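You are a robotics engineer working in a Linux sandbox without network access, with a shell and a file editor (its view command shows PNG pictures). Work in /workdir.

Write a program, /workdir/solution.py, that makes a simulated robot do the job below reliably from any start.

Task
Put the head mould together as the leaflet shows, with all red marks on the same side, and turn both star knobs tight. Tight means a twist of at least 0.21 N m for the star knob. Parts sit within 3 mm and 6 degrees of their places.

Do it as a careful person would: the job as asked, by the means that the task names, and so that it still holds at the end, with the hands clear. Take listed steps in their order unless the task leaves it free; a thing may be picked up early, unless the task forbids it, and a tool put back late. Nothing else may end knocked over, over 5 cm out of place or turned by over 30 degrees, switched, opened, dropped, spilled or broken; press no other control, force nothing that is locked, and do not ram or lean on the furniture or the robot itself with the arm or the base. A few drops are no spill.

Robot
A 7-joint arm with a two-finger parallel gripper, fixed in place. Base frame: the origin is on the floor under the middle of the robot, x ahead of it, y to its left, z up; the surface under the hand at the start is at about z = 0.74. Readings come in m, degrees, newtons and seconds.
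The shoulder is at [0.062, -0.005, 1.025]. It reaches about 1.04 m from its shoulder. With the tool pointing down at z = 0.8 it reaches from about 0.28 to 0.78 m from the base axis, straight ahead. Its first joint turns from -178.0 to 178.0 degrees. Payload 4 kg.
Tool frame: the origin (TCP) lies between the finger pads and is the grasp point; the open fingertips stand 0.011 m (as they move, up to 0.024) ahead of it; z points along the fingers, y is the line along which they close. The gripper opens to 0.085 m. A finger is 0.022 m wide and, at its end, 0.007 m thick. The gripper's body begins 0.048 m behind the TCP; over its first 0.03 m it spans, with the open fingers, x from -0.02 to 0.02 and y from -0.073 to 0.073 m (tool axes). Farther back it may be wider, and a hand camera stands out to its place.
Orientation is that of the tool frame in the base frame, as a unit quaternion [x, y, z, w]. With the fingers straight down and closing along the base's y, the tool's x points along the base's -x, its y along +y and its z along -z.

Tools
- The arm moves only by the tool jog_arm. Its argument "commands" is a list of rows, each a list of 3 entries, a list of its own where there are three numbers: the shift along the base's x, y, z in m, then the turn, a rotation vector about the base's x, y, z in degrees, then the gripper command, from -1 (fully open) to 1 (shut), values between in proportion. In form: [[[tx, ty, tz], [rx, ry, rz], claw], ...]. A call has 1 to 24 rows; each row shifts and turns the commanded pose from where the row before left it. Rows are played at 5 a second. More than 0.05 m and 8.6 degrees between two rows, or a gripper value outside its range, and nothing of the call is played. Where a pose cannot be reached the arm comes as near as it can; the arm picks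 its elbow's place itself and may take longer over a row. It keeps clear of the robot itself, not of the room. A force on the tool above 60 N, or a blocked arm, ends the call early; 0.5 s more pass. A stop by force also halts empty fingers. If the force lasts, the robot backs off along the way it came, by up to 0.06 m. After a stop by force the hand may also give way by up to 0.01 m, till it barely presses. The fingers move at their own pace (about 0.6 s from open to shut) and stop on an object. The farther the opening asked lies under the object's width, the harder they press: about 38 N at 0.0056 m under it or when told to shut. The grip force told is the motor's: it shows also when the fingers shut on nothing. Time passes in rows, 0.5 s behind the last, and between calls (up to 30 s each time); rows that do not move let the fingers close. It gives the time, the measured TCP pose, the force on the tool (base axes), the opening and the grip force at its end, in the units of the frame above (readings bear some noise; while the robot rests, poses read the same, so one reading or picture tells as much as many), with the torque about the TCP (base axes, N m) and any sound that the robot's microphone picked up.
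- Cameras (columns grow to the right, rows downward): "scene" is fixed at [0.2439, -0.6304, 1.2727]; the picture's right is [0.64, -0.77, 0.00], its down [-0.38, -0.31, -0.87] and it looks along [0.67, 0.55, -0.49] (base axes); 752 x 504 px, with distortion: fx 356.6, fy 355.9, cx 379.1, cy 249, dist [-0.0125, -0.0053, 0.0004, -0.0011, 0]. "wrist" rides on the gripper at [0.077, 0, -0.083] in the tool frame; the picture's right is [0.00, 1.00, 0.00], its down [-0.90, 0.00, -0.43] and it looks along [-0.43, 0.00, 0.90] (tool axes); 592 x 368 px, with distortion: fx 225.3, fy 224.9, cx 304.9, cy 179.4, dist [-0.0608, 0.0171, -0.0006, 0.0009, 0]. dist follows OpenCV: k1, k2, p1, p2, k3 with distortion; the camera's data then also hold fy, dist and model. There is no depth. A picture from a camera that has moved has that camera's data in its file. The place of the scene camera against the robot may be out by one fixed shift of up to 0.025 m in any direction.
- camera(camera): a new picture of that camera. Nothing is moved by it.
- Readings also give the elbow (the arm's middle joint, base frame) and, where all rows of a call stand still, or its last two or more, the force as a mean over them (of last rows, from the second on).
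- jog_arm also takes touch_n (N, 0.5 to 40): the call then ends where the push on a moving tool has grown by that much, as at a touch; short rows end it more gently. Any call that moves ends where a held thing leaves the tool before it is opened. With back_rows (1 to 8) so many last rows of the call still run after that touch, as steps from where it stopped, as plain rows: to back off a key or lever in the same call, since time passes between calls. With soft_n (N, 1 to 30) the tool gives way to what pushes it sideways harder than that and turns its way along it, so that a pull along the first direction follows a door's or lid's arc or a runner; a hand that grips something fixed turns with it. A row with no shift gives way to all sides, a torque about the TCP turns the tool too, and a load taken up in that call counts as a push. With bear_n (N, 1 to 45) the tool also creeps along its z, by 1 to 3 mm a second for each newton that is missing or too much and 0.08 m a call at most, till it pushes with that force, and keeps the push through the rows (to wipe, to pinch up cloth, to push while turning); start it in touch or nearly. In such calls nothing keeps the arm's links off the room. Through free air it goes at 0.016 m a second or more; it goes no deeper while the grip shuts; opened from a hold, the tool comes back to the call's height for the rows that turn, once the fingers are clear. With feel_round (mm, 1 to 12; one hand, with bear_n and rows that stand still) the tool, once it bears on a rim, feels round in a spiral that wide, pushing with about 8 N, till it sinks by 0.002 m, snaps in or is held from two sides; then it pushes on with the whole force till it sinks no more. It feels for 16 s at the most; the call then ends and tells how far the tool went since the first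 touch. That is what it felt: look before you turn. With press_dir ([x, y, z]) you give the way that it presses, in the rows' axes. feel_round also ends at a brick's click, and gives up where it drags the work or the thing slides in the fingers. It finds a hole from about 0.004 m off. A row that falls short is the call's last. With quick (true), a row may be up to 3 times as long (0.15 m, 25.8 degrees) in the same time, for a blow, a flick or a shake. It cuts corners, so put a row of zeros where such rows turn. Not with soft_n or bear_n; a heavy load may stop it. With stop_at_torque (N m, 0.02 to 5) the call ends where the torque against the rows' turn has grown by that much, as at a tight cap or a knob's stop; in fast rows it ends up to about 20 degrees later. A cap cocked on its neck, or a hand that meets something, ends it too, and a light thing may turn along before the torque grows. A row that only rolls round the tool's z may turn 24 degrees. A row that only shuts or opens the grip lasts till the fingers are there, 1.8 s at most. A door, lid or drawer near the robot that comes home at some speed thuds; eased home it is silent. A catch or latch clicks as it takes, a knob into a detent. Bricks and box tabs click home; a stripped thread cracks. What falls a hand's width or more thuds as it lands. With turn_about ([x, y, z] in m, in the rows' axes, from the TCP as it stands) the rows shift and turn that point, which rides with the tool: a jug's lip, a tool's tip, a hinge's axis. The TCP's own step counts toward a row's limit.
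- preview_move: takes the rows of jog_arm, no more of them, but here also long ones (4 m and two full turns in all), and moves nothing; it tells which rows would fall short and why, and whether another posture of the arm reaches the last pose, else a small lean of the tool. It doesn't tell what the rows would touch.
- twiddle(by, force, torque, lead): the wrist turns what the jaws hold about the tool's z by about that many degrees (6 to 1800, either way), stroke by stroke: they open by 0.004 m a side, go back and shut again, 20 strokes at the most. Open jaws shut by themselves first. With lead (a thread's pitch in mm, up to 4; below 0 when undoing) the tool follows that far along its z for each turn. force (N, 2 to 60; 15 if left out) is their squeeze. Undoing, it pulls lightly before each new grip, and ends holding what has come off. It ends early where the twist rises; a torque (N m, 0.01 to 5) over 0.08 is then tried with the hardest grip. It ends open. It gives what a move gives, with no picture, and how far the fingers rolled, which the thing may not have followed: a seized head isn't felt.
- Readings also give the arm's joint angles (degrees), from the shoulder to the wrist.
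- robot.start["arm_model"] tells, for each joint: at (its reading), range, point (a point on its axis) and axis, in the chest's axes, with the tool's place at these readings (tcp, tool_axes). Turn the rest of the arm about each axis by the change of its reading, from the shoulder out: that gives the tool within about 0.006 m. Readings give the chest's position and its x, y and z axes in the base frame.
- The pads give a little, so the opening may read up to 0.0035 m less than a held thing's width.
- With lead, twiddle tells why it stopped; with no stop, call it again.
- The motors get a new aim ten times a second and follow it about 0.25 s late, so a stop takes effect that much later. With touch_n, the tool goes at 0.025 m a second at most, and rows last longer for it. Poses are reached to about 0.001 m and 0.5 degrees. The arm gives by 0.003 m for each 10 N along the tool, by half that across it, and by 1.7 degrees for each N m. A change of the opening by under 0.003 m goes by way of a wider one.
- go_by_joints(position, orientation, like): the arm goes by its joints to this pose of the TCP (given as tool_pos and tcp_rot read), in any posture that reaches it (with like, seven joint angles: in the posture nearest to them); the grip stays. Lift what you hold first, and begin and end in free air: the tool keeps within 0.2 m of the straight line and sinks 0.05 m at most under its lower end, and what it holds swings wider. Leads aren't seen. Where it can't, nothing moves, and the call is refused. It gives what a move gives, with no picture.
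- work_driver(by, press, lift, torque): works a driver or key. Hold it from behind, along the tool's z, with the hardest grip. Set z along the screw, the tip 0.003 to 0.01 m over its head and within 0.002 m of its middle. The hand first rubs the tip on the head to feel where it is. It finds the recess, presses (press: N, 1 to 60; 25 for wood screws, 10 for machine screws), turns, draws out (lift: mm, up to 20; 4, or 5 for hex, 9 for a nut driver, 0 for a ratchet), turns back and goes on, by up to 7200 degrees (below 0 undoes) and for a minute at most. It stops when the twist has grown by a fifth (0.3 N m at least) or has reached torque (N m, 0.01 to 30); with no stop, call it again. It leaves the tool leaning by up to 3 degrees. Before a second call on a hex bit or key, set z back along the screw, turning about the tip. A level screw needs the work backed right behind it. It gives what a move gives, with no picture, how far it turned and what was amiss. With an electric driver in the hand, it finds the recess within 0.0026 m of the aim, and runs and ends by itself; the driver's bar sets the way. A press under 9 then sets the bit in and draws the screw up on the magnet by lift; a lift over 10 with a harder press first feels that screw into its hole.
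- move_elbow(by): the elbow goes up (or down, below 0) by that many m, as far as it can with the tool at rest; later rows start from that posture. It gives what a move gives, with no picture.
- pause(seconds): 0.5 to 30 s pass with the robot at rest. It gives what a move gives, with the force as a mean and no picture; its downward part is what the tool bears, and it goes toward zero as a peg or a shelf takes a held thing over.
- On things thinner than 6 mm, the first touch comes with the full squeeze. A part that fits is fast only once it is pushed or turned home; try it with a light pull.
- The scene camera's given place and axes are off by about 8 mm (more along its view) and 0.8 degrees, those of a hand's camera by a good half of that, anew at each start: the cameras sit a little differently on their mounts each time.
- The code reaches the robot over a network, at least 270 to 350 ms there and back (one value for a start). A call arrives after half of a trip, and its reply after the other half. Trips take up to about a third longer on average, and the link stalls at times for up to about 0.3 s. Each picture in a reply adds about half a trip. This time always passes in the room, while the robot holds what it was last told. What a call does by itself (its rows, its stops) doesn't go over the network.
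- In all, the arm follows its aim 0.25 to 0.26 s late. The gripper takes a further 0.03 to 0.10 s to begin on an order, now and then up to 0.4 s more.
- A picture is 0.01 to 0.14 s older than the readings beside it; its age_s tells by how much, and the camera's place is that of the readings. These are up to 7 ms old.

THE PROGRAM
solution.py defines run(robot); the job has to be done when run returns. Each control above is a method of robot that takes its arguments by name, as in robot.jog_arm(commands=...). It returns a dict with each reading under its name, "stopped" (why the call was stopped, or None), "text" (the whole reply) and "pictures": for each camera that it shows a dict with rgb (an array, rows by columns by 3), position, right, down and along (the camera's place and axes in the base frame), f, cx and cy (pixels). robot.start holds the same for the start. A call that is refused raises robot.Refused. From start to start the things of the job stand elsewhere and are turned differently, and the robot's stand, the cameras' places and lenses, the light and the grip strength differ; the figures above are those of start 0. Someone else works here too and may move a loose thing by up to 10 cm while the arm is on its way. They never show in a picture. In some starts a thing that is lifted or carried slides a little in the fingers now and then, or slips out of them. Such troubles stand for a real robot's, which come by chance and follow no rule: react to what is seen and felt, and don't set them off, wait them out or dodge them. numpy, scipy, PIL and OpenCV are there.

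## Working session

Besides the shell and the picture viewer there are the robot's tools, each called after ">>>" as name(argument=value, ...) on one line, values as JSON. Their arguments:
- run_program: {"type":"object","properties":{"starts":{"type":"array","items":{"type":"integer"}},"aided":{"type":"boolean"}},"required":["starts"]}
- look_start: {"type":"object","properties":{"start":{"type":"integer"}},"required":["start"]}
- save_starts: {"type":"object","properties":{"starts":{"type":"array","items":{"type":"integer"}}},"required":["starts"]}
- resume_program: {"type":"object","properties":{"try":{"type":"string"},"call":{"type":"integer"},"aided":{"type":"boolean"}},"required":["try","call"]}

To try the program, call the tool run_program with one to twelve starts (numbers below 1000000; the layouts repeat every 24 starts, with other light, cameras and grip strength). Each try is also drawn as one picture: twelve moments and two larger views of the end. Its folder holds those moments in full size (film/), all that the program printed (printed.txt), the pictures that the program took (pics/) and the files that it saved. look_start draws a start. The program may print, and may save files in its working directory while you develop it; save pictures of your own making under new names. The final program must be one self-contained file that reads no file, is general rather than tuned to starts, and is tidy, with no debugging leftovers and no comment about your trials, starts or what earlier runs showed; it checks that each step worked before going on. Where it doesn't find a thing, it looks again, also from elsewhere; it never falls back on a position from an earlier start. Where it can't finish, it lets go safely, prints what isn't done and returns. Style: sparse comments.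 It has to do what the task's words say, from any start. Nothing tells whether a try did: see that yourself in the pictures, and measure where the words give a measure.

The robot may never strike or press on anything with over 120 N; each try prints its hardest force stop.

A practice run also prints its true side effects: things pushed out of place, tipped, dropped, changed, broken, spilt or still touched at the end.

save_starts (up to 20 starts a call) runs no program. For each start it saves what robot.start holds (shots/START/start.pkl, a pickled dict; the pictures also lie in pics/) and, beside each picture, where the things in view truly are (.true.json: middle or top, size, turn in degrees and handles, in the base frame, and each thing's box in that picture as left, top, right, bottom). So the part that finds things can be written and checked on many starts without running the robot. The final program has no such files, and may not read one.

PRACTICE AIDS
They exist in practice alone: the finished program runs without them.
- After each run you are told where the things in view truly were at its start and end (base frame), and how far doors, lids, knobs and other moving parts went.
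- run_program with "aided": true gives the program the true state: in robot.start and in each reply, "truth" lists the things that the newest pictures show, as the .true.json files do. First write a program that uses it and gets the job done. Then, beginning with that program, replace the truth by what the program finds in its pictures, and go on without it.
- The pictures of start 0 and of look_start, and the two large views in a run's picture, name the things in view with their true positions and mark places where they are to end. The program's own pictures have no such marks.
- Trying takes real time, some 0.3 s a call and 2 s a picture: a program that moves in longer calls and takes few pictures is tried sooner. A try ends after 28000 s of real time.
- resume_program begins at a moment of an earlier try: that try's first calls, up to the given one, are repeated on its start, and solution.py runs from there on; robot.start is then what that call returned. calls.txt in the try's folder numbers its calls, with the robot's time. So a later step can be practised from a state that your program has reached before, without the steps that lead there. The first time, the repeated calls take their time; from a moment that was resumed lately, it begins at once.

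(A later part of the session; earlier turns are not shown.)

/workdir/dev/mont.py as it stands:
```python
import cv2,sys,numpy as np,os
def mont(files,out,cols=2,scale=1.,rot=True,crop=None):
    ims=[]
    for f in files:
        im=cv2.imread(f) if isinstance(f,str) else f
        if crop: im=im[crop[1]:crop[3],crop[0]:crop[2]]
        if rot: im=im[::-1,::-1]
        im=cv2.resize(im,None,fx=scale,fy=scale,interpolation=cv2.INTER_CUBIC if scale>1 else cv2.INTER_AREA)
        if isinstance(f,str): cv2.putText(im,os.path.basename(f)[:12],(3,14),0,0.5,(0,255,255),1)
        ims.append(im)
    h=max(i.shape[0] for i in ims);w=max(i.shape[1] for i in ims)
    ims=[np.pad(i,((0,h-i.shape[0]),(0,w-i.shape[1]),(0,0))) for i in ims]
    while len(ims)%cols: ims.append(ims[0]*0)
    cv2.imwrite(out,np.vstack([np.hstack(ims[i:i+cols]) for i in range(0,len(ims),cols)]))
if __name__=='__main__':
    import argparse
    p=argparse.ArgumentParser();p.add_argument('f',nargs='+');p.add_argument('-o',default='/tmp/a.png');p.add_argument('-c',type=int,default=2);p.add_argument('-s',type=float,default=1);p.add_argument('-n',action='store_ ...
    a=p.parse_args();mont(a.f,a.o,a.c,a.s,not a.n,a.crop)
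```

```bash
cd /workdir/dev; cat src/g_job.py
```

```text
# ---------------------------------------------------------------- the job

THREAD_LEAD, TIGHT = 1.25, 0.3
PLATE_TOP, KNOB_WIDTH = 78.0, 28.0
FEELING_ROUND = [np.zeros(3)] + [radius * direction(angle) for radius in (0.9, 1.8) for angle in range(0, 360, 60)]


class Seat:
    """Where a part belongs, in the frame of the part under it.

    The hand guides it in over `travel`. It sinks the last `sink` by itself, where the fingers have no room.
    """

    def __init__(self, kind, at, travel, parent=None, sink=0.0):
        self.kind, self.offset, self.travel, self.parent, self.sink = kind, pose(at), travel, parent, sink
        self.part = None
        self.thread_left = 0.0

    def fill(self, part):
        self.part, self.thread_left = part, (self.offset[2, 3] - PLATE_TOP) * (self.kind is KNOB)

    @property
    def done(self):
        return self.part is not None and self.thread_left < 0.6


def list_seats():
    pins = [Seat(PIN, (x, 0, 10), 8) for x in (-33, 33)]
    lowers = [Seat(LOWER, (x, 0, 18), 25) for x in (-33, 33)]
    uppers = [Seat(UPPER, (0, 0, 26), 6, lower) for lower in lowers]
    plate = Seat(PLATE, (0, 0, 68), 23.5)
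    knobs = [Seat(KNOB, (x, 0, 85), 6.5) for x in (-73, 73)]
    return [*pins, *lowers, *uppers, plate, Seat(BUSH, (0, 0, -26), 27, plate, sink=9), *knobs]


def polar(radius, azimuth, z):
    return np.r_[SHOULDER[:2], z] + radius * direction(azimuth)


class Job:
    def __init__(self, robot):
        self.arm = Arm(robot)
        self.seats = list_seats()
        self.level = NOMINAL_TABLE
        self.base = self.bench = self.held = None
        self.loose, self.suspect_places, self.failed_grasps = [], [], []
        self.knob_seats, self.torque_stops = itertools.cycle(self.seats[-2:]), 0
        self.surveys, self.stale, self.look_wider = 0, True, False

    @property
    def assembly(self):
        return [self.base] + [seat.part for seat in self.seats if seat.part]

    @property
    def missing(self):
        needed = collections.Counter(seat.kind for seat in self.seats if not seat.part)
        return list((needed - collections.Counter(thing.kind for thing in self.loose)).elements())

    @property
    def next_seat(self):
        return next((seat for seat in self.seats if not seat.done), None)

    @property
    def finished(self):
        return self.next_seat is None and self.torque_stops >= 3

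    @property
    def in_hand(self):
        return [Thing(self.held.thing.kind, self.arm.tool @ inv(self.held.hold))] if self.held else []

    def others(self, thing):
        return [other for other in self.assembly + self.loose + self.in_hand if other is not thing]

    def obstacles(self, without=None):
        return Obstacles(self.bench, [thing for thing in self.assembly + self.loose if thing is not without])

    def place_of(self, seat):
        return (seat.parent.part if seat.parent else self.base).T @ seat.offset

    def suspect(self, point):
        """Has the bench looked over again, and closely round this point."""
        earlier = [place for place in self.suspect_places[:1] if norm((place - point)[:2]) > 60]
        self.stale, self.suspect_places = True, earlier + [np.r_[point[:2], self.level + 20]]

    def surprise(self, message, point=None):
        self.stale = True
        if point is not None:
            self.suspect(point)
        return Setback(message)

    # -------- moving about

    def aloft(self, T):
        return within_reach(raised(T, max(0, self.level + 175 - T[2, 3])))

    def withdraw(self):
        top = self.aloft(self.arm.tool)
        climb = top[2, 3] - self.arm.tool[2, 3]
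        if climb > 3 and not self.arm.follow([within_reach(raised(self.arm.tool, min(climb, HOVER))), top]):
            raise Setback('the hand could not rise')

    def travel(self, target):
        """Takes the empty hand to the target from above."""
        self.withdraw()
        if not self.arm.swing_to(self.aloft(target)):
            return False
        return self.aloft(target)[2, 3] - target[2, 3] < 1 or self.arm.follow([target])

    def view_from(self, eye, yaw, pitch, back=0.0):
        attitude = pointing_down(eye, yaw, pitch)
        target = self.aloft(attitude @ pose(-CAMERA_AT - back * CAMERA_ALONG))
        if self.bench and self.obstacles().overlap(apply(target, hand_points(FULL_GAP)), 20) > -15:
            return []
        if not self.travel(target):
            return []
        self.arm.open_to(FULL_GAP)
        return [self.arm.look()]

    def views_around(self, point, distance=220.0):
        azimuth = heading(point - SHOULDER)
        return [view for yaw, pitch in ((60, -15), (130, 20), (230, 20), (300, -15))
                for view in self.view_from(point, azimuth + yaw, pitch, distance)]

    def check_grip(self):
        if self.arm.gap < self.held.width - 4.5:
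            name, self.held = self.held.thing.kind.name, None
            raise self.surprise(f'the {name} slipped out of the fingers', self.arm.tool[:3, 3])

    def carry(self, target):
        """Takes the held part to the target, clear over all that is on the way."""
        obstacles = self.obstacles()
        load = apply(inv(self.held.hold), self.held.thing.kind.points)
        points = np.vstack([hand_points(self.held.width), load])
        for _ in range(2):
            poses = self.arm.sweep(target)
            heights = np.array([T[2, 3] + max(0, obstacles.overlap(apply(T, points), 20) + 20,
                                              self.level + 40 - apply(T, load)[:, 2].min()) for T in poses])
            heights = np.max([heights, np.r_[heights[1:], 0], np.r_[0, heights[:-1]]], axis=0)
            heights = np.minimum(np.maximum.accumulate(heights), np.maximum.accumulate(heights[::-1])[::-1])
            arrived = self.arm.follow([within_reach(raised(T, z - T[2, 3])) for T, z in zip(poses, heights)])
            self.check_grip()
            if arrived:
                return
            self.withdraw()
            self.arm.swing_to(self.aloft(target))
            self.check_grip()
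        raise Setback('the arm could not get there')

    # -------- finding things

    def search_base(self, views, middle, radius):
        grid = np.mgrid[-radius:radius:4, -radius:radius:4].reshape(2, -1).T
        places = np.c_[grid + middle[:2], np.full(len(grid), self.level)]
        places = places[views[-1].shows(places)]
        for angle in range(0, 360, 60):
            grey, shown = views[-1].colour_at(places + 25 * direction(angle) + (0, 0, 26), np.full(len(places), GREY))
            places = places[(grey > 0.3) | (shown == 0)]
        return search(BASE, resting_on(BASE, BASE.rests[0], places), views, 5, self.in_hand)

    def find_base(self):
        """Finds the base from high up, then fits it and the camera's mount to views from all round."""
        for radius, azimuth in itertools.product((450, 600), (0, -50, 50, -100, 100)):
            eye = polar(radius, azimuth, self.level + 420)
            high = self.view_from(eye, azimuth + 180, -30)
            fits = [refine(guess, high, (20, 20, 8, 0.01, 0.01, 10))
                    for guess in (self.search_base(high, eye, 320) if high else [])]
            base = max(fits, key=lambda fit: fit.score, default=None)
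            if base is None or base.score < 0.3 or high[0].shows(base.points).mean() < 0.6:
                continue
            views = high + self.views_around(apply(base.T, (0, 0, 26)))
            base = self.calibrate(base, views, (12, 9, 6, 4, 3, 2, 1.5))
            if base.score > 0.42:
                self.base, self.level = base, base.T[2, 3]
                return views
            self.arm.mount[:] = np.eye(4)
        raise Setback('the mould base was not found')

    def calibrate(self, base, views, reaches):
        base = refine(base, views, (20, 20, 10, 0.01, 0.01, 10), reaches=reaches, mount=self.arm.mount)
        for view in views:
            view.prepare()
        return base

    def track_base(self, views, cover=()):
        """Follows the base, with all that is on it, to where the views show it."""
        def fit(guess, slack=5.0, reaches=(4, 2.5, 1.5, 1.5)):
            parts = [Thing(part.kind, guess.T @ inv(self.base.T) @ part.T) for part in self.assembly[1:]]
            knobs = [part for part in parts if part.kind is KNOB]
            return refine(guess, views, (slack, slack, 0.01, 0.01, 0.01, slack), [*cover, *knobs, *self.in_hand],
                          reaches, riders=[part for part in parts if part not in knobs])

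        near, far = fit(self.base, 0.5, (2, 1.5, 1.5)), fit(self.base)
        best = far if far.edges > near.edges + 0.1 else near
        if best.edges < 0.48:
            best = max([best, *map(fit, self.search_base(views, self.base.centre, 140))], key=lambda fit: fit.evidence)
        if best.edges < 0.48:
            return False
        shift = best.T @ inv(self.base.T)
        for thing in self.assembly:
            thing.T = shift @ thing.T
        return True

    def survey(self):
        """Maps the bench and the loose parts on it, from other places each time."""
        first = self.bench is None
        views = self.find_base() if first else []
        middle = heading(self.base.centre - SHOULDER) + (0, 7, -7)[self.surveys % 3]
        self.surveys += 1
        close_ups = [(place, self.views_around(place)) for place in self.suspect_places]
        views += [view for _, around in close_ups for view in around]
        for radius, pitch, step, count in ((420, -22, 28, 4), (660, -28, -18, 5)):
            count += 2 * self.look_wider
            for azimuth in middle + step * (np.arange(count) - (count - 1) / 2):
                views += self.view_from(polar(radius, azimuth, self.level + 300), azimuth + 180, pitch)
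        if not self.track_base(views) and not self.track_base(self.views_around(self.base.centre, 300)):
            raise Setback('the mould base is not where it was')
        if first:
            self.base = self.calibrate(self.base, views, (2, 1.5, 1.5))
        self.bench, self.level = Bench(views, self.base), self.base.T[2, 3]
        self.loose = [fit for fit in (self.refit(thing, views) for thing in self.loose) if fit]
        for seat in self.seats:
            if seat.part and self.is_gone(seat.part, views):
                seat.part = None
        if first:
            self.find_missing(lambda kind, known: self.bench.level_candidates(kind, kind.rests[:1], known))
        self.find_missing(lambda kind, known: self.stray_candidates(kind, known, close_ups))
        self.bench.map_clutter(self.assembly + self.loose)
        self.stale, self.look_wider = False, bool(self.missing)

    def find_missing(self, candidates):
        known = self.assembly + self.loose
        things = [thing for kind in dict.fromkeys(self.missing) for thing in candidates(kind, known)]
        self.loose += self.bench.choose(self.missing, things)

    def stray_candidates(self, kind, known, close_ups):
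        """A part that fell may lie anyhow, even in its seat. Of like fits, near and level ones win."""
        things, seat = list(self.bench.level_candidates(kind, kind.rests, known)), self.next_seat
        odds = [1.0] * len(things)
        for place, views in close_ups:
            views = [view.without(known) for view in views]
            things += self.bench.perched_candidates(kind, place, views, known)
            if seat.kind is kind and not seat.part:
                things += filter(None, [self.seen_in(seat, views)])
        views = [view.without(known) for view in self.bench.views]
        for thing, weight in itertools.zip_longest(things, odds, fillvalue=0.8):
            distance = min((norm(thing.centre - place) for place, _ in close_ups), default=0)
            judge(thing, views, [self.bench] + known).evidence *= weight / (1 + (distance / 200) ** 2)
        return things

    def refit(self, thing, views):
        fit = refine(thing, views, FLAT, [self.bench] + self.others(thing))
        return fit if fit.edges > min(least_score(thing.kind) + 0.09, max(0.65 * thing.edges, 0.2)) else None

    def is_gone(self, thing, views):
        """True if some of the views should show the thing well, and do not."""
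        cover = [self.bench] + self.others(thing)
        views = [view for view in views
                 if norm(view.eye - thing.centre) < 350 and view.shows(thing.points).mean() > 0.8
                 and len(view.outline(thing, cover)[0]) > 0.7 * len(view.outline(thing)[0])]
        return bool(views) and refine(thing, views, FLAT, cover).edges < 0.2

    def seen_in(self, seat, views):
        """The part that the views show in this seat, if any. A knob may be at any turn and height."""
        place, cover = self.place_of(seat), [thing for thing in self.assembly if thing is not seat.part]
        guesses, slack = [Thing(seat.kind, place)], (1, 1, 1, 1, 1, 3)
        if seat.kind is KNOB:
            guesses = [Thing(KNOB, place @ pose((0, 0, -down), yaw)) for down in range(8) for yaw in range(0, 60, 10)]
            guesses.sort(key=lambda guess: -judge(guess, views).edges)
            cover, slack = [], (0.05, 0.05, 2, 0.01, 0.01, 10)
        fit = max((refine(guess, views, slack, cover, (2.5, 1.5, 1.5)) for guess in guesses[:5]),
                  key=lambda fit: fit.edges)
        return fit if fit.edges > 0.33 and self.is_in(seat, fit) else None

    def is_in(self, seat, thing):
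        error = inv(self.place_of(seat)) @ thing.T
        x, y, z = apply(error, thing.kind.centre) - thing.kind.centre
        turn = min(abs(wrap(heading(error[:3, 0]) - spin)) for spin in thing.kind.spins) * (thing.kind.period > 60)
        lowest = -9 if seat.kind is KNOB else -2
        return thing.kind is seat.kind and np.hypot(x, y) < 2 and lowest < z < 2 and tilt(error) < 4 and turn < 5

    # -------- picking and placing

    def free_places(self, thing, obstacles):
        """Poses in which the thing could be put down on bare table, and their costs."""
        bench, kind = self.bench, thing.kind
        room = depth_inside(obstacles.grown[0] == 0) - norm(kind.size) / 2
        sparse = (np.indices(room.shape) % 8 == 0).all(0)
        places = bench.places(sparse & (room > 8), bench.floor)
        costs = (norm(places - thing.centre, axis=1) + norm(places - self.base.centre, axis=1)) / 250
        costs += 3 * ramp(room[bench.cells(places)], 50, 8)
        costs += 30 * ramp(abs(norm((places - SHOULDER)[:, :2], axis=1) - 500), 130, 250)
        chosen = []
        for i in np.argsort(costs):
            if len(chosen) < 6 and all(norm(places[i] - places[j]) > 50 for j in chosen):
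                chosen.append(i)
        options = []
        for rest in kind.rests:
            if tilt(rest) < tilt(thing.T) + 45 and not 10 < tilt(rest) < 80:
                spins = kind.spins if kind.period <= 60 and 10 < tilt(rest) < 170 else [0]
                for i, yaw in itertools.product(chosen, range(0, 360, 20)):
                    goal = pose(places[i], yaw) @ rest
                    cost = costs[i] + cost_to_right(kind, goal, obstacles)
                    options += [(goal @ pose(yaw=spin), cost) for spin in spins]
        return [goal for goal, _ in options], np.array([cost for _, cost in options])

    def plan(self, thing, seat):
        """A grasp that goes straight to the seat, or else one that goes by way of the table."""
        obstacles = self.obstacles(without=thing)
        grasps = grasps_on(thing, obstacles, self.failed_grasps)
        spins = [pose(yaw=spin) for spin in (range(0, 360, 15) if thing.kind is KNOB else thing.kind.spins)]
        goals = [raised(self.place_of(seat), seat.sink) @ spin for spin in spins]
        upright = [grasp for grasp in grasps if tilt(grasp.hold) > 160]
        grasp = best_transfer(upright, goals, 0, obstacles, self.arm.chain, limit=18)
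        if grasp:
            return grasp, spins[grasp.goal], None
        goals, costs = self.free_places(thing, obstacles)
        grasp = best_transfer(grasps, goals, costs, obstacles, self.arm.chain) if goals else None
        return grasp and (grasp, None, goals[grasp.goal])

    def pick(self, grasp):
        arm, thing = self.arm, grasp.thing

        def failure(message):
            self.loose.remove(thing)
            self.failed_grasps.append(grasp)
            return self.surprise(message, thing.centre)

        self.withdraw()
        arm.open_to(max(grasp.opening, 60))
        if not self.travel(self.aloft(grasp.tool)):
            raise failure(f'the arm could not get over the {thing.kind.name}')
        arm.jog([STILL])
        view = arm.look()
        if any(self.is_gone(other, [view]) for other in [self.base] + self.loose):
            raise self.surprise('something on the bench has moved')
        arm.opening = grasp.opening
        clear = max(HOVER, thing.points[:, 2].max() + 30 - grasp.tool[2, 3])
        if not arm.follow([within_reach(raised(grasp.tool, clear))]):
            raise failure(f'the arm could not get down to the {thing.kind.name}')
        views = [arm.look()]
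        fit = self.refit(thing, views)
        if not fit:
            raise failure(f'the {thing.kind.name} is not where it was')
        if best_twin(fit, views, [self.bench] + self.others(thing)).evidence > fit.evidence + 40:
            raise failure(f'the {thing.kind.name} lies another way round')
        thing.T = fit.T
        target = thing.T @ grasp.hold
        arm.follow([raised(target, clear - 8)])
        arm.settle(raised(target, clear - 8), 0.6)
        if not arm.follow([target], 5, touch_n=6) and arm.tool[2, 3] - target[2, 3] > 2:
            raise failure(f'the fingers touched something beside the {thing.kind.name}')
        arm.settle(target, 0.5)
        if grasp.opening > grasp.width + 8:
            arm.open_to(grasp.width + 4)
        arm.open_to(0)
        if not -4.5 < arm.gap - grasp.width < 2.5:
            arm.open_to(grasp.opening)
            raise failure(f'the fingers did not close on the {thing.kind.name}')
        grasp.close_at(arm.tool)
        self.loose.remove(thing)
        self.held = grasp

    def gauge_hold(self):
        """Looks how the part sits in the fingers, in which it may have slid or tipped. Returns the view."""
        self.check_grip()
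        view, held, tool = self.arm.look(), self.in_hand[0], self.arm.tool

        def best_fit(slack, reaches):
            guesses = [Thing(held.kind, raised(held.T, -slide)) for slide in np.arange(0, 11, 1.5)]
            fits = [refine(guess, [view], slack, self.assembly, reaches, tool[:3, :3]) for guess in guesses]
            return max(fits, key=lambda fit: fit.edges + 0.1 * (fit is fits[0]))

        best = best_fit((0.25, 0.1, 0.7, 0.05, 0.4, 0.1), (2.5, 1.5))
        if held.kind in (LOWER, UPPER, PLATE):
            tipped = best_fit((0.6, 0.1, 1, 0.05, 2.5, 0.1), (2.5, 1.5, 1.5))
            best = tipped if tipped.edges > max(0.55, best.edges + 0.12) else best
        if best.edges > 0.33:
            self.held.hold = inv(best.T) @ tool
        return view

    def release(self):
        thing, = self.in_hand
        self.arm.open_to(self.held.width + RELEASE)
        self.held = None
        return thing

    def put_down(self, goal):
        arm = self.arm
        self.carry(raised(goal @ self.held.hold, 20))
        arm.jog([STILL])
        self.gauge_hold()
        arm.follow([raised(goal @ self.held.hold, 12)])
        self.check_grip()
        arm.rise(-18, 2, touch_n=3)
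        self.check_grip()
        thing = self.release()
        thing.T = moved(goal, (*(thing.centre - apply(goal, thing.kind.centre))[:2], 0))
        return thing

    def sight_base(self):
        """Checks where the base is with the part in hand, stepping aside if the part hides it."""
        arm, start = self.arm, self.arm.tool
        side = self.base.T[:3, 1] * np.sign(self.base.T[:3, 1] @ (SHOULDER - self.base.centre))
        for shift in ((0, 0, 0), side * 55, side * 55 + (0, 0, 90), (0, 0, 120))[self.held.thing.kind is PLATE:]:
            arm.follow([within_reach(moved(start, shift))])
            arm.jog([STILL])
            if self.track_base([self.gauge_hold()]):
                return
        raise self.surprise('the mould base is not where it was')

    def insert(self, seat, spin):
        """Lowers the part into its seat by touch. If it catches, looks again and feels round the aim."""
        arm, hover = self.arm, seat.travel + 6

        def target(lift=0.0):
            return raised(self.place_of(seat) @ spin @ self.held.hold, seat.sink + lift)

        def shortfall():
            self.check_grip()
            return arm.tool[2, 3] - target()[2, 3]

        self.carry(target(hover))
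        self.sight_base()
        self.carry(target(hover))
        arm.follow([target(hover + 8)], 15)
        for offsets in (FEELING_ROUND[:1], FEELING_ROUND):
            arm.follow([target(hover)], 4, touch_n=8)
            view = self.gauge_hold()
            if seat.kind is not PLATE:
                self.track_base([view])
            for offset in offsets:
                start = moved(target(shortfall()), offset)
                arm.follow([start], 5)
                arm.settle(start)
                arm.rise(-shortfall() - 4, 3, touch_n=5)
                if shortfall() > 1.5:
                    self.gauge_hold()
                if shortfall() < {PIN: 6, KNOB: 1.5}.get(seat.kind, 2.5):
                    return
                arm.rise(3)
        raise self.surprise(f'the {seat.kind.name} would not go in')

    def inspect(self, seat):
        """Looks whether the part that was let go sits in its place."""
        arm, middle = self.arm, apply(self.place_of(seat), seat.kind.centre)
        arm.follow([within_reach(raised(arm.tool, HOVER))], 15)
        arm.jog([STILL])
        for closer in (False, True):
            views = self.views_around(middle, 200) if closer else [arm.look()]
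            self.track_base(views, [Thing(seat.kind, self.place_of(seat))])
            seat.fill(self.seen_in(seat, views))
            if seat.part:
                height = self.place_of(seat)[2, 3]
                seat.part.T = pose((*seat.part.centre[:2], height), heading(seat.part.T[:3, 0]))
                seat.part = refine(seat.part, views, (1, 1, 0.01, 0.01, 0.01, 3), self.others(seat.part))
                self.suspect_places = []
                return
        raise self.surprise(f'the {seat.kind.name} does not sit in its place', middle)

    def set_down_here(self):
        self.arm.rise(self.level - self.arm.tool[2, 3], 4, touch_n=4)
        self.suspect(self.release().centre)

    def let_go(self):
        """Puts a held part down on free table, to be looked at afresh."""
        if self.held:
            obstacles, self.held.cost = self.obstacles(), 0
            goals, costs = self.free_places(self.in_hand[0], obstacles)
            if goals and best_transfer([self.held], goals, costs, obstacles, self.arm.chain):
                self.suspect(self.put_down(goals[self.held.goal]).centre)
            else:
                self.set_down_here()

    def fit_part(self, seat):
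        """Brings a part into the seat, or a step nearer to it. One that has fallen goes first."""
        def order(plan):
            grasp, spin, _ = plan
            return tilt(grasp.thing.T) < 4 and grasp.thing.T[2, 3] < self.level + 6, spin is None, grasp.cost

        things = [thing for thing in self.loose if thing.kind is seat.kind]
        for thing in things:
            if self.is_in(seat, thing):
                self.loose.remove(thing)
                seat.fill(Thing(thing.kind, self.place_of(seat)))
                return
        plans = list(filter(None, [self.plan(thing, seat) for thing in things]))
        if not plans:
            raise self.surprise(f'no {seat.kind.name} was found that the hand can take')
        grasp, spin, stopover = min(plans, key=order)
        self.pick(grasp)
        if spin is None:
            self.loose.append(self.put_down(stopover))
        else:
            self.insert(seat, spin)
            self.release()
            self.inspect(seat)

    # -------- the knobs

    def knob_grip(self, knob):
        """The upright grip in the knob's flutes that leaves the wrist most room to turn."""
        grips = [raised(pointing_down(knob.T[:3, 3], heading(knob.T[:3, 0]) + spin), 5 + tip_reach(KNOB_WIDTH))
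                 for spin in KNOB.spins]
        return min(grips, key=lambda grip: abs(roll_of(grip) + 60))

    def gauge_knob(self, seat):
        """Looks at the knob from above and checks the count of its turns against its height."""
        arm, knob = self.arm, seat.part
        height = self.knob_grip(knob)[2, 3] + 35
        above = pointing_down((*knob.T[:2, 3], height), heading(arm.tool[:3, 1]) - 90)
        arm.opening = KNOB_WIDTH + 14
        if norm((above - arm.tool)[:3, 3]) > 170 or not arm.follow([raised(arm.tool, height - arm.tool[2, 3]), above]):
            self.travel(raised(self.knob_grip(knob), 35))
        arm.open_to(55)
        views = [arm.look()]
        self.track_base(views)
        fit = self.seen_in(seat, views)
        if not fit:
            raise self.surprise('a star knob is not on its stud', knob.centre)
        knob.T = fit.T
        seen = knob.T[2, 3] - self.level - PLATE_TOP
        seat.thread_left = float(np.clip(seat.thread_left, seen - 1.8, seen + 0.6))

    def turn_knob(self, seat, by):
        """Screws the knob down; True if it came up to the torque."""
        arm, grip = self.arm, self.knob_grip(seat.part)
        arm.opening = KNOB_WIDTH + 14
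        if not (arm.follow(arm.sweep(raised(grip, 30))) and arm.follow([grip], 5, touch_n=8)):
            raise Setback('the fingers did not get round a star knob')
        arm.settle(grip, 0.4)
        arm.state = arm.robot.twiddle(by=float(by), force=15, torque=TIGHT, lead=THREAD_LEAD)
        seat.thread_left -= abs(arm.state['fingers rolled']) / 360 * THREAD_LEAD
        return 'torque' in (arm.state['stopped'] or '')

    def run_down(self, seat):
        """Stops just short of the plate, which one knob alone would lever up."""
        self.gauge_knob(seat)
        self.turn_knob(seat, np.clip((seat.thread_left - 0.3) / THREAD_LEAD * 360, 6, 720))
        self.torque_stops = 0

    def tighten(self, seat):
        """The knobs take turns, a little at a time, until each stays tight after the other."""
        self.gauge_knob(seat)
        tight = self.turn_knob(seat, 120) and seat.thread_left < 1
        self.torque_stops = self.torque_stops + 1 if tight else 0

    # -------- the whole

    def step(self):
        self.let_go()
        if self.stale:
            self.survey()
        seat = self.next_seat
        if seat is None:
            self.tighten(next(self.knob_seats))
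        elif seat.part:
            self.run_down(seat)
        else:
            self.fit_part(seat)

    def assemble(self):
        effort = collections.Counter()
        while not self.finished and effort[self.next_seat] < 30:
            effort[self.next_seat] += 1
            try:
                self.step()
            except (Setback, self.arm.robot.Refused) as setback:
                print(f'Setback: {setback}.')
                effort[self.next_seat] += 3
                self.torque_stops = 0

    def stand_clear(self):
        with contextlib.suppress(Setback):
            self.let_go()
        if self.held:
            self.set_down_here()
        with contextlib.suppress(Setback):
            self.withdraw()

    def report(self):
        unfitted = collections.Counter(seat.kind.name for seat in self.seats if not seat.part)
        undone = [f'{count} x {name} not fitted' for name, count in unfitted.items()] + ['star knobs not tight']
        print('The mould is together and tight.' if self.finished else f'Not done: {", ".join(undone)}.')


def run(robot):
    job = Job(robot)
    try:
        job.assemble()
    finally:
        job.stand_clear()
        job.report()
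```

```bash
cd /workdir/dev; cat dbg.py; cat tv.py; cat treplay.py; ls ../runs/026_start246 | head -30; cat ../runs/026_start246/printed.txt | cut -c1-220 | tail -60
```

```text
import pickle, time, traceback
np.set_printoptions(precision=1, suppress=True, linewidth=200)
_F = None; _LOG = []; _J = []; _T0 = time.time(); _TAG = []
def _p(*a):
    global _F
    if _F is None: _F = open('dbg.txt', 'w')
    print(f"{_J[0].arm.state['t'] if _J else 0:6.1f} {time.time()-_T0:5.0f} #{len(_LOG)-1}", *a, file=_F, flush=True)
def _d(t): return t and f"{t.kind.name[:5]} {t.T[:3,3]} y{heading(t.T[:3,0]):.1f} t{tilt(t.T):.1f} s{t.score:.2f} e{t.edges:.2f}"
def _wrap(cls, name, after=None, before=None):
    f = getattr(cls, name)
    def g(self, *a, **k):
        b = before(self, *a, **k) if before else None
        _TAG.append(name)
        try: r = f(self, *a, **k)
        finally: _TAG.pop()
        if after: after(self, r, b, *a, **k)
        return r
    setattr(cls, name, g)
def _state(j):
    e = lambda t: t and (t.kind.name, t.T.copy())
    return dict(mount=j.arm.mount.copy(), base=e(j.base), loose=[e(t) for t in j.loose], seats=[e(s.part) for s in j.seats], held=[e(t) for t in j.in_hand], tags=list(_TAG))
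def _look(self):
    r = self.robot.camera(camera='wrist'); p = r['pictures']['wrist']
    _LOG.append((_state(_J[0]), {k: v for k, v in self.state.items() if k not in ('pictures', 'truth')}, p, r.get('truth')))
    return View(p, self.tool, self.gap, self.mount)
Arm.look = _look
def _init(self, *a): Exception.__init__(self, *a); _p('SETBACK', *a)
Setback.__init__ = _init
def _stop(self, r, b, *a, **k):
    s = self.state
    if not r: _p('  stop', _TAG[-1:], (s['stopped'] or 'reach/none')[:60], self.tool[:3, 3], s['contact_force'], 'gap', round(self.gap, 1), s['joint angles'] if not s['stopped'] else '')
_wrap(Arm, 'jog', _stop); _wrap(Arm, 'swing_to', _stop)
_wrap(Arm, 'settle', lambda s, r, b, T, *a: (norm((T - s.tool)[:2, 3]) > 0.6 or norm(turn_between(s.tool, T)) > 1.2) and _p('  settle', (T - s.tool)[:3, 3], turn_between(s.tool, T)))
_wrap(Job, '__init__', lambda s, r, b, *a: _J.append(s))
_wrap(Job, 'survey', lambda s, r, b, *a: _p('survey', _d(s.base), 'mount', s.arm.mount[:3, 3], *['\n        ' + _d(t) for t in s.loose]))
_wrap(Job, 'track_base', lambda s, r, b, v, *a: (not r or norm((s.base.T - b)[:3, 3]) > 0.5 or abs(turn_between(b, s.base.T)[2]) > 0.4) and _p('  base', r, (s.base.T - b)[:2, 3], round(turn_between(b, s.base.T)[2], 2), round(judge(Thing(BASE, s.base.T), v, s.others(s.base)).edges, 2)), lambda s, *a: s.base.T.copy())
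_wrap(Job, 'pick', lambda s, r, b, g: _p('  picked gap', round(s.arm.gap, 1), 'hold', g.hold[:3, 3], 'moved', (g.thing.T - b)[:3, 3], s.arm.state['joint angles']),
      lambda s, g: (_p('PICK', _d(g.thing), f'w{g.width} lean {180-tilt(g.tool):.0f} roll {roll_of(g.tool):.0f} open {g.opening-g.width} cost {g.cost:.1f}'), g.thing.T.copy())[1])
_wrap(Job, 'gauge_hold', lambda s, v, b: _p('  hold', (inv(s.held.hold) - inv(b))[:3, 3], turn_between(inv(b), inv(s.held.hold)), round(judge(s.in_hand[0], [v], s.assembly).edges, 2)), lambda s: s.held.hold.copy())
_wrap(Bench, 'choose', lambda s, r, b, w, c: len(w) < 6 and c and _p('  choose', *['\n            ' + _d(t) + f' ev{t.evidence:.0f}' for t in sorted(c, key=lambda t: -t.evidence)[:4]]))
_wrap(Job, 'insert', lambda s, r, b, seat, *a: _p('  in', (inv(s.place_of(seat)) @ s.in_hand[0].T)[:3, 3], s.arm.state['joint angles']))
_wrap(Job, 'inspect', lambda s, r, b, seat: _p('  SEATED', _d(seat.part), (inv(s.place_of(seat)) @ seat.part.T)[:3, 3]))
_wrap(Job, 'put_down', lambda s, r, b, g: _p('  put down', _d(r)))
_wrap(Job, 'gauge_knob', lambda s, r, b, seat: _p('  knob', seat.offset[0, 3], 'gap', round(seat.thread_left, 2), round(seat.part.T[2,3]-s.level-78, 2), _d(seat.part)))
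_wrap(Job, 'turn_knob', lambda s, r, b, seat, by, *a: _p('  turned', round(by), a, r, {k: v for k, v in s.arm.state.items() if k in ('fingers rolled', 'strokes')}, [l for l in s.arm.state['text'].split('\n') if 'sound' in l or 'crack' in l]))
_S = []
_wrap(Arm, 'jog', lambda s, r, b, steps, **k: _S.append((_TAG[-1:], np.sum([x[0] for x in steps], 0), np.sum([x[1] for x in steps], 0), b, s.tool, s.gap)), lambda s, *a, **k: s.tool)
_run = run
def run(robot):
    try: _run(robot)
    except Exception: _p(traceback.format_exc()); print('CRASH')
    finally: _p('END'); pickle.dump(_LOG, open('log.pkl', 'wb')); pickle.dump(_S, open('jogs.pkl', 'wb'))
import pickle,time,sys,os
from sol import *
from mont import mont
np.set_printoptions(precision=2,suppress=True,linewidth=170)
def toolof(r): return frame(np.array(r['tool_pos'])*1000,Rotation.from_quat(r['tcp_rot']))
def load(d,mount=None):
    L=pickle.load(open(f'/workdir/runs/{d}/log.pkl','rb')); mount=np.eye(4) if mount is None else mount
    V=[]
    for tag,r,p,t in L:
        v=View(p,toolof(r),r['finger_gap']*1000,mount); v.tag=tag; v.truth=t; V.append(v)
    return V,mount
KN={'mould base':BASE,'core pin':PIN,'lower mould block':LOWER,'upper mould block':UPPER,'clamp plate':PLATE,'sprue bush':BUSH,'star knob':KNOB}
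def truth(V):
    seen={}
    for v in V:
        for t in v.truth or []: seen[(t['name'],tuple(t['centre']))]=t
    return [Thing(KN[t['name']],pose((t['centre'][0]*1000,t['centre'][1]*1000,t['foot_top_z'][0]*1000),t['yaw'])) for t in seen.values() if t['name'] in KN]
def draw(v,things,sc=1,crop=None,others=False,mask=True):
    im=v.image[...,::-1].clip(0,255).astype(np.uint8).copy()
    im=(255*(im/255.)**0.75).astype(np.uint8)
    if mask: im[v.clear==0,2]=np.minimum(im[v.clear==0,2],215)+40
    lo=np.zeros(2)
    if crop:
        c=v.project(things[0].centre); lo=np.clip(c-crop,0,np.array(im.shape[1::-1])-2*crop).astype(int); im=im[lo[1]:lo[1]+2*crop,lo[0]:lo[0]+2*crop]
    im=cv2.resize(im,None,fx=sc,fy=sc,interpolation=cv2.INTER_CUBIC)
    for t in things:
        p=v.outline(t,[o for o in things if o is not t] if others else ())[0]
        for q in (v.project(p)-lo+0.5)*sc-0.5:
            cv2.circle(im,(int(round(q[0])),int(round(q[1]))),1 if sc>2 else 0,(255,0,255),-1)
    return im
def desc(t): return f"{t.kind.name[:11]:11s} {t.T[:3,3]} yaw {heading(t.T[:3,0]):.1f} tilt {tilt(t.T):.1f} s {t.score:.2f}"
KK={k.name:k for k in KN.values()}
_L={}
def log(d):
    if d not in _L: _L.clear(); _L[d]=pickle.load(open(f'/workdir/runs/{d}/log.pkl','rb'))
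    return _L[d]
def get(d,i):
    s,r,p,t=log(d)[i]; v=View(p,toolof(r),min(85,max(0,r['finger_gap']*1000)),log(d)[-1][0]['mount']); v.truth=t; v.tags=s['tags']; v.r=r
    mk=lambda e: e and Thing(KK[e[0]],e[1])
    v.base=mk(s['base']); v.loose=[mk(e) for e in s['loose']]; v.seats=[mk(e) for e in s['seats']]; v.held=[mk(e) for e in s['held']]
    return v
def nearest(v,things,kind=None): return min([t for t in things if t and (kind is None or t.kind is kind)],key=lambda t:norm(t.centre[:2]-v.tool[:2,3]))
def parts(t,v,others=()):
    p,tg,sp,c=v.outline(t,others); return f"s {judge(t,[v],others).score:.2f} edge {v.agreement(p[None],tg[None])[0].mean():.2f} col {[(int(k),round(float(v.colour_at(sp[c==k],c[c==k])[0].mean()),2),int((c==k).sum())) for k in np.unique(c)]}"
import sys,importlib
S=importlib.import_module(sys.argv[1]); sys.modules['sol']=S
from tv import *
old=sys.argv[1]!='sol'
names={v:k for k,v in KN.items()}
class J(Job):
    in_hand=[]
    def __init__(s): s.seats=list_seats(); s.loose=[]; s.held=None
    def search_base(s,*a): return []
ALL=[];LO=[];fails=0
for d in sys.argv[2:]:
    j=J(); fresh=True; E=[]; out=[]
    for i,(s,r,p,t) in enumerate(log(d)[:-1]):
        tags=s['tags']
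        if 'survey' in tags: fresh=True; continue
        if not set(tags)&{'insert','inspect','gauge_knob'}: continue
        v=get(d,i); n=log(d)[i+1]
        if fresh:
            j.base=v.base; j.level=v.base.T[2,3]; fresh=False
            for a,b in zip(j.seats,v.seats): a.part=b
        for a,b in list(zip(j.seats,v.seats))[-2:]: a.part=b
        j.in_hand=v.held
        if v.held and n[0]['held']: j.in_hand=[Thing(v.held[0].kind,v.tool@inv(toolof(n[1]))@n[0]['held'][0][1])]
        if v.held and v.held[0].kind is PLATE and v.held[0].T[2,3]<840: continue
        seat=next((a for a in j.seats if not a.part),None)
        if 'inspect' in tags:
            if 'inspect' in log(d)[i-1][0]['tags']: continue
            g=Thing(seat.kind,j.place_of(seat))
            if old: seat.fill(g); ok=j.track_base([v])
            else: ok=j.track_base([v],[g])
            seat.fill(j.seen_in(seat,[v]))
            if seat.part:
                seat.part.T=pose((*seat.part.centre[:2],j.place_of(seat)[2,3]),heading(seat.part.T[:3,0]))
                seat.part=refine(seat.part,[v],(1,1,.01,.01,.01,3),j.others(seat.part))
            else: fresh=True; out.append(f'#{i} unseen')
        else: ok=j.track_base([v])
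        fails+=not ok
        tb=[x for x in t if x['name']=='mould base']
        if tb: E.append((i,j.base.T[:2,:2].T@(j.base.T[:2,3]-np.array(tb[0]['centre'][:2])*1000)))
        if v.held and v.held[0].kind is UPPER and v.held[0].T[2,3]<800 and not log(d)[i-2][0]['held']:
            lo=seat.parent.part; c=[np.array(x['centre'][:2])*1000-lo.centre[:2] for x in t if x['name']==names[LOWER]]
            if c: LO.append(pose(yaw=90-heading(v.tool[:3,1]))[:2,:2]@min(c,key=norm))
    e=np.array([x for _,x in E]); e-=np.median(e,0); ALL.append(e)
    print(d,e.std(0),out,[(i,x.round(1).tolist()) for (i,_),x in zip(E,e) if norm(x)>1.5][:5])
e=np.vstack(ALL); print('rms',e.std(0),'n>1.5',(norm(e,axis=1)>1.5).sum(),len(e),'fails',fails,'lower',np.mean(LO,0),np.std(LO,0),abs(np.array(LO)).max(0))
calls.txt
dbg.txt
film
film.png
jogs.pkl
log.pkl
pics
printed.txt
solution.py
Setback: the lower block slipped out of the fingers.
Setback: the upper block slipped out of the fingers.
Setback: the clamp plate slipped out of the fingers.
Setback: the mould base is not where it was.
Setback: the mould base is not where it was.
Setback: the mould base is not where it was.
Setback: the mould base is not where it was.
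Setback: the mould base is not where it was.
Setback: the mould base is not where it was.
Setback: the mould base is not where it was.
Not done: 1 x clamp plate not fitted, 1 x sprue bush not fitted, 2 x star knob not fitted, star knobs not tight.
```

```bash
cd /workdir/dev; cat src/c_vision.py
```

```text
# ---------------------------------------------------------------- seeing

def tip_reach(gap):
    """How far the fingertips stand ahead of the TCP."""
    return 11 + 0.925 * (np.sqrt(57.1 ** 2 - (gap / 2 - 5) ** 2) - 43.05)


def finger_pieces(gap):
    """The fingers and their links as convex pieces in the tool frame, each between two rectangles."""
    tip, h = tip_reach(gap), gap / 2
    pieces = [((11, h, h + 7.5, tip), (11, h, h + 9, tip - 8)),
              ((11, h, h + 11, tip - 8), (11, h, h + 14, tip - 38)),
              ((20, h + 1, h + 15, tip - 38), (20, 6, 22, -82)),
              ((15, h + 8, h + 20, tip - 38), (15, h + 8, h + 35, tip - 46)),
              ((15, h + 8, h + 35, tip - 46), (17, 20, 73, -85))]
    return [np.array([(x * half, side * y, z) for half, inner, outer, z in piece
                      for x in (-1, 1) for y in (inner, outer)]) for piece in pieces for side in (-1, 1)]


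def sample(image, pixels, mode=cv2.INTER_LINEAR):
    return cv2.remap(image, pixels.astype(np.float32), None, mode)


def ramp(x, zero, one):
    return np.clip((x - zero) / (one - zero), 0, 1)


class View:
    """An undistorted wrist picture. `mount` is the shared correction of the camera's given pose."""

    def __init__(self, picture, tool, gap, mount):
        self.K = np.array([[picture['f'], 0, picture['cx']], [0, picture['fy'], picture['cy']], [0, 0, 1]])
        axes = np.array([picture['right'], picture['down'], picture['along']]).T
        self.given = frame(np.array(picture['position']) * 1000, Rotation.from_matrix(axes))
        self.mount, self.tool, self.gap = mount, tool, gap
        rgb = np.asarray(picture['rgb'], np.float32)
        maps = cv2.initUndistortRectifyMap(self.K, np.array(picture['dist']), None, self.K,
                                           rgb.shape[1::-1], cv2.CV_32FC1)
        rgb = cv2.remap(rgb, *maps, cv2.INTER_CUBIC, borderMode=cv2.BORDER_REPLICATE)
        self.image = cv2.GaussianBlur(rgb.clip(0, 255), (0, 0), 0.6)
        self.prepare()

    def prepare(self):
        self.clear = self.clear_of_hand()
        self.colours = self.classify()
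        self.field = self.edge_field()

    @property
    def T(self):
        return self.given @ self.mount

    @property
    def eye(self):
        return self.T[:3, 3]

    def project(self, points):
        P = (self.K @ inv(self.T)[:3]).astype(points.dtype)
        q = points.reshape(-1, 3) @ P[:, :3].T + P[:, 3]
        return (q[:, :2] / q[:, 2:].clip(1)).reshape(*points.shape[:-1], 2)

    def shows(self, points):
        x, y = np.rint(self.project(points)).astype(int).T
        rows, columns = self.clear.shape
        return self.clear[y.clip(0, rows - 1), x.clip(0, columns - 1)] > 0

    def clear_of_hand(self):
        clear = np.zeros(self.image.shape[:2], np.uint8)
        clear[4:-4, 4:-4] = 1
        for piece in finger_pieces(self.gap) + [corners((-38, -42, -85), (38, 42, -65))]:
            pixels = np.rint(self.project(apply(self.tool, piece))).astype(np.int32)
            cv2.fillConvexPoly(clear, cv2.convexHull(pixels), 0)
        return cv2.erode(clear, np.ones((3, 3), np.uint8))

    def classify(self):
        logs = np.log(self.image + 6)
        u, v, light = logs[..., 0] - logs[..., 1], logs[..., 2] - logs[..., 1], logs.mean(2)
        green = (u < -0.11) & (v < -0.07) & (self.clear > 0)
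        if not green.any():
            return np.zeros((*u.shape, 7), np.float16)
        u, v, light = (c - np.median(c[green]) for c in (u, v, light))
        grey = ramp(np.hypot(u - 0.2, v - 0.18), 0.22, 0.12)
        return np.dstack([grey * ramp(light, -0.7, -0.3),
                          grey,
                          grey * ramp(light, 0.2, -0.2),
                          ramp(u, 0.3, 0.5) * ramp(v, -0.2, -0.05),
                          ramp(u - v, 0.15, 0.35) * ramp(v, 0.05, -0.1),
                          ramp(np.hypot(u, v), 0.17, 0.09),
                          ramp(v - u, 0.2, 0.35)]).astype(np.float16)

    def edge_field(self):
        """Edge direction as a doubled angle, of length near 1 on any clear edge."""
        gx = cv2.Sobel(self.image, cv2.CV_32F, 1, 0, scale=1 / 8)
        gy = cv2.Sobel(self.image, cv2.CV_32F, 0, 1, scale=1 / 8)
        xx, xy, yy = (cv2.GaussianBlur((a * b).sum(2) * self.clear, (0, 0), 0.7)
                      for a, b in ((gx, gx), (gx, gy), (gy, gy)))
        strength = xx + yy + 14
        return np.dstack([(yy - xx) / strength, -2 * xy / strength, np.ones_like(xx)]) * self.clear[..., None]

    def agreement(self, points, tangents):
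        pixels = self.project(points)
        along = self.project(points + tangents) - pixels
        x, y = along[..., 0], along[..., 1]
        found = sample(self.field, pixels)
        value = (found[..., 0] * (x * x - y * y) + found[..., 1] * 2 * x * y) / (x * x + y * y + 1e-6)
        return value.clip(0), found[..., 2]

    def colour_at(self, points, colours):
        pixels = np.rint(self.project(points)).astype(int)
        rows, columns = self.clear.shape
        y, x = pixels[..., 1].clip(0, rows - 1), pixels[..., 0].clip(0, columns - 1)
        shown = np.float32(self.clear[y, x])
        return self.colours[y, x, colours.astype(int)] * shown, shown

    def outline(self, thing, others=()):
        """Edge points, their tangents, spots and their colours that this view should show."""
        T, eye = thing.T, self.eye
        edges, spots = thing.kind.shape.seen_from(apply(inv(T), eye), T[2, :3])
        points = apply(T, np.vstack([edges[:, :3], spots[:, :3]]))
        shown = self.shows(points)
        for other in others:
            if other is not thing:
                shown &= ~other.hides(points, eye)
        n = len(edges)
        return (points[:n][shown[:n]], edges[shown[:n], 3:] @ T[:3, :3].T,
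                points[n:][shown[n:]], spots[shown[n:], 6])

    def without(self, things):
        """This view, blind to the edges that these things account for."""
        mask = np.ones_like(self.clear)
        for thing in things:
            points, tangents, _, _ = self.outline(thing, things)
            half = tangents * thing.kind.shape.spacing / 2
            strokes = self.project(np.stack([points - half, points + half], axis=1))
            cv2.polylines(mask, list(np.int32(np.rint(strokes))), False, 0, 2)
        view = copy.copy(self)
        view.field = self.field * mask[..., None]
        return view

    def edge_offsets(self, points, tangents, reach):
        """Normals of the projected edges, and how far along them the picture's edges lie."""
        pixels = self.project(points)
        along = unit(self.project(points + 0.1 * tangents) - pixels)
        normals = along[:, ::-1] * (-1, 1)
        steps = np.arange(-reach - 1, reach + 1.01, 0.25)
        lines = pixels[:, None] + steps[:, None] * normals[:, None]
        profile = sum(sample(self.image, lines + k * along[:, None], cv2.INTER_CUBIC) for k in (-1, 0, 1)) / 3
        slope = norm(profile[:, 4:] - profile[:, :-4], axis=2)
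        before, here, after, steps = slope[:, :-2], slope[:, 1:-1], slope[:, 2:], steps[3:-3]
        peaks = (here >= before) & (here > after) & (here > 4)
        peaks &= sample(self.clear, lines[:, 3:-3], cv2.INTER_NEAREST) > 0
        best = (peaks * np.sqrt(here) * np.exp(-(steps / reach) ** 2)).argmax(1)
        a, b, c = (x[np.arange(len(best)), best] for x in (before, here, after))
        return normals, steps[best] + 0.125 * (a - c) / np.minimum(a - 2 * b + c, -1e-6), peaks.any(1)


def judge(thing, views, others=()):
    """Scores from 0 to 1 how well the edges bear the thing out.

    The full score also asks for the right colours and for edges in every direction, which a mere line lacks.
    """
    sums = np.zeros(6)
    for view in views:
        points, tangents, spots, colours = view.outline(thing, others)
        if len(points) > 5:
            (edge,), (shown,) = view.agreement(points[None], tangents[None])
            normals, offsets, found = view.edge_offsets(points, tangents, 1.5)
            edge = edge * found * ramp(abs(offsets), 1.5, 0.5)
            rarity = 1 / (((normals @ normals.T) ** 8).mean(1) + 0.1)
            facing = (normals @ COMPASS[:, :2].T) ** 4
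            weakest = (edge @ facing / (shown @ facing + 1)).min() * shown.sum()
            colour, _ = view.colour_at(spots, colours)
            tally = np.array([edge @ rarity / rarity.mean(), weakest, shown.sum(), colour.sum(), len(spots), 1])
            sums += tally * (250 / norm(view.eye - thing.centre)) ** 2
    matched, weakest, edge_count, coloured, spot_count, view_count = sums
    thing.edges = matched / (edge_count + 10)
    thing.score = np.sqrt(matched * weakest) / (edge_count + 10) * (coloured + 0.5) / (spot_count + 0.6)
    thing.evidence = (thing.score - 0.17) * thing.kind.shape.spacing * edge_count / (view_count + 1e-6)
    return thing


def best_twin(thing, views, others):
    twins = (judge(Thing(thing.kind, thing.T @ twin), views, others) for twin in thing.kind.twins)
    return max(twins, key=lambda twin: twin.evidence)


def refine(thing, views, slack, others=(), reaches=(4, 2.5, 1.5, 1.5), axes=np.eye(3), mount=None, riders=()):
    """Pulls the edges of the thing, and of the `riders` that are fixed to it, onto those in the views.

    `slack` is the expected error along and about `axes`. A given `mount` is fitted too, in place.
    """
    group = [Thing(member.kind, member.T) for member in (thing, *riders)]
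    thing, others = group[0], [*others, *group]
    slack = np.r_[slack, (5, 5, 10, 0.7, 0.7, 0.7) if mount is not None else ()]
    stiffness, total = np.diag(1 / slack ** 2), np.zeros(len(slack))
    for reach in reaches:
        rows, errors, centre = [], [], thing.centre
        for view, member in itertools.product(views, group):
            points, tangents, _, _ = view.outline(member, others)
            if len(points) < 6:
                continue
            normals, offsets, found = view.edge_offsets(points, tangents, reach)
            local = apply(inv(view.T), points)
            pull = normals * np.diag(view.K)[:2] / local[:, 2:]
            pull = np.c_[pull, -(pull * local[:, :2]).sum(1) / local[:, 2]]
            push = pull @ view.T[:3, :3].T
            row = np.c_[push @ axes, np.radians(np.cross(points - centre, push)) @ axes,
                        -pull, -np.radians(np.cross(local, pull))]
            rows.append(row[found, :len(slack)])
            errors.append(offsets[found])
        if not rows:
            break
        J, error, step = np.vstack(rows), np.concatenate(errors), np.zeros(len(slack))
        for _ in range(10):
            weighted = J.T / (1 + ((error - J @ step) / max(0.4, reach / 4)) ** 2)
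            step = np.linalg.solve(weighted @ J + stiffness, weighted @ error - stiffness @ total)
        total += step
        turn = Rotation.from_rotvec(axes @ step[3:6], degrees=True)
        for member in group:
            member.T = frame(centre + axes @ step[:3], turn) @ moved(member.T, -centre)
        if mount is not None:
            mount[:] = mount @ frame(step[6:9], Rotation.from_rotvec(step[9:], degrees=True))
    return judge(thing, views, others)


@functools.cache
def outlines(kind):
    """A kind's edges and spots about its centre as seen from all sides, by zenith and azimuth."""
    edges, spots = [], []
    for zenith, azimuth in itertools.product(range(4, 184, 8), ROUND):
        towards = pose(yaw=azimuth, pitch=zenith)[:3, 2]
        e, s = kind.shape.seen_from(kind.centre + 320 * towards, towards)
        s = s if len(s) else kind.shape.spots
        for table, rows, count in ((edges, e, 48), (spots, s, 12)):
            rows = rows[np.linspace(0, len(rows) - 1, count).round().astype(int)]
            table.append(np.c_[rows[:, :3] - kind.centre, rows[:, 3:]])
    return np.float32(edges), np.float32(spots)


def rough_scores(kind, turns, places, views, others):
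    """Scores many poses at once, given as rotation matrices and places of the centre."""
    edges, spots = outlines(kind)

    def colour(view, side, R, at):
        value, shown = view.colour_at(spots[side, :, :3] @ R + at, spots[side, :, 6])
        telling = ((spots[side, :, 3:6] @ R)[..., 2] > 0.6) | (spots[side, :, 6] >= DARK)
        return value * telling + 0.003, shown * telling

    def edge(view, side, R, at):
        points = edges[side, :, :3] @ R + at
        value, shown = view.agreement(points, edges[side, :, 3:] @ R)
        promising = value.sum(1) > 0.3 * shown.sum(1)
        for other in others:
            shown[promising] *= ~other.hides(points[promising].reshape(-1, 3), view.eye).reshape(-1, shown.shape[1])
        return value * (shown > 0), shown

    result = np.ones(len(places))
    for measure, doubt in ((colour, 0.05), (edge, 10)):
        total, count = np.zeros(len(places)), np.full(len(places), float(doubt))
        for view in views:
            index = np.flatnonzero((result > 0.45) & view.shows(places))
            if len(index):
                ray = np.einsum('nij,ni->nj', turns[index], view.eye - places[index])
                side = np.degrees(np.arccos(unit(ray)[:, 2])) // 8 * 24 + np.rint(heading(ray.T) / 15) % 24
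                value, shown = measure(view, side.astype(int), turns[index].transpose(0, 2, 1), places[index, None])
                weight = (250 / norm(ray, axis=1)) ** 2
                total[index] += weight * value.sum(1)
                count[index] += weight * shown.sum(1)
        result *= (total / count).clip(0, 1)
    return result


def search(kind, options, views, count, others=()):
    """The best few of the options, each a rotation matrix with places of the centre."""
    turns = np.repeat(np.float32([R for R, _ in options]), [len(places) for _, places in options], axis=0)
    places = np.float32(np.vstack([places for _, places in options]))
    scores, found = np.zeros(len(places)), []
    for i in range(0, len(places), 4000):
        scores[i:i + 4000] = rough_scores(kind, turns[i:i + 4000], places[i:i + 4000], views, others)
    while len(found) < count and scores.max(initial=0) > 0.2:
        i = scores.argmax()
        found.append(Thing(kind, frame(places[i], Rotation.from_matrix(turns[i])) @ pose(-kind.centre)))
        found[-1].score = scores[i]
        scores[norm(places - places[i], axis=1) < 12] = 0
    return found


def resting_on(kind, rest, places):
    """Options for `search`: the kind in that resting pose on each of the places."""
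    centres = places + apply(rest, kind.centre)
    return [(R, centres) for R in kind.headings(rest)]
```

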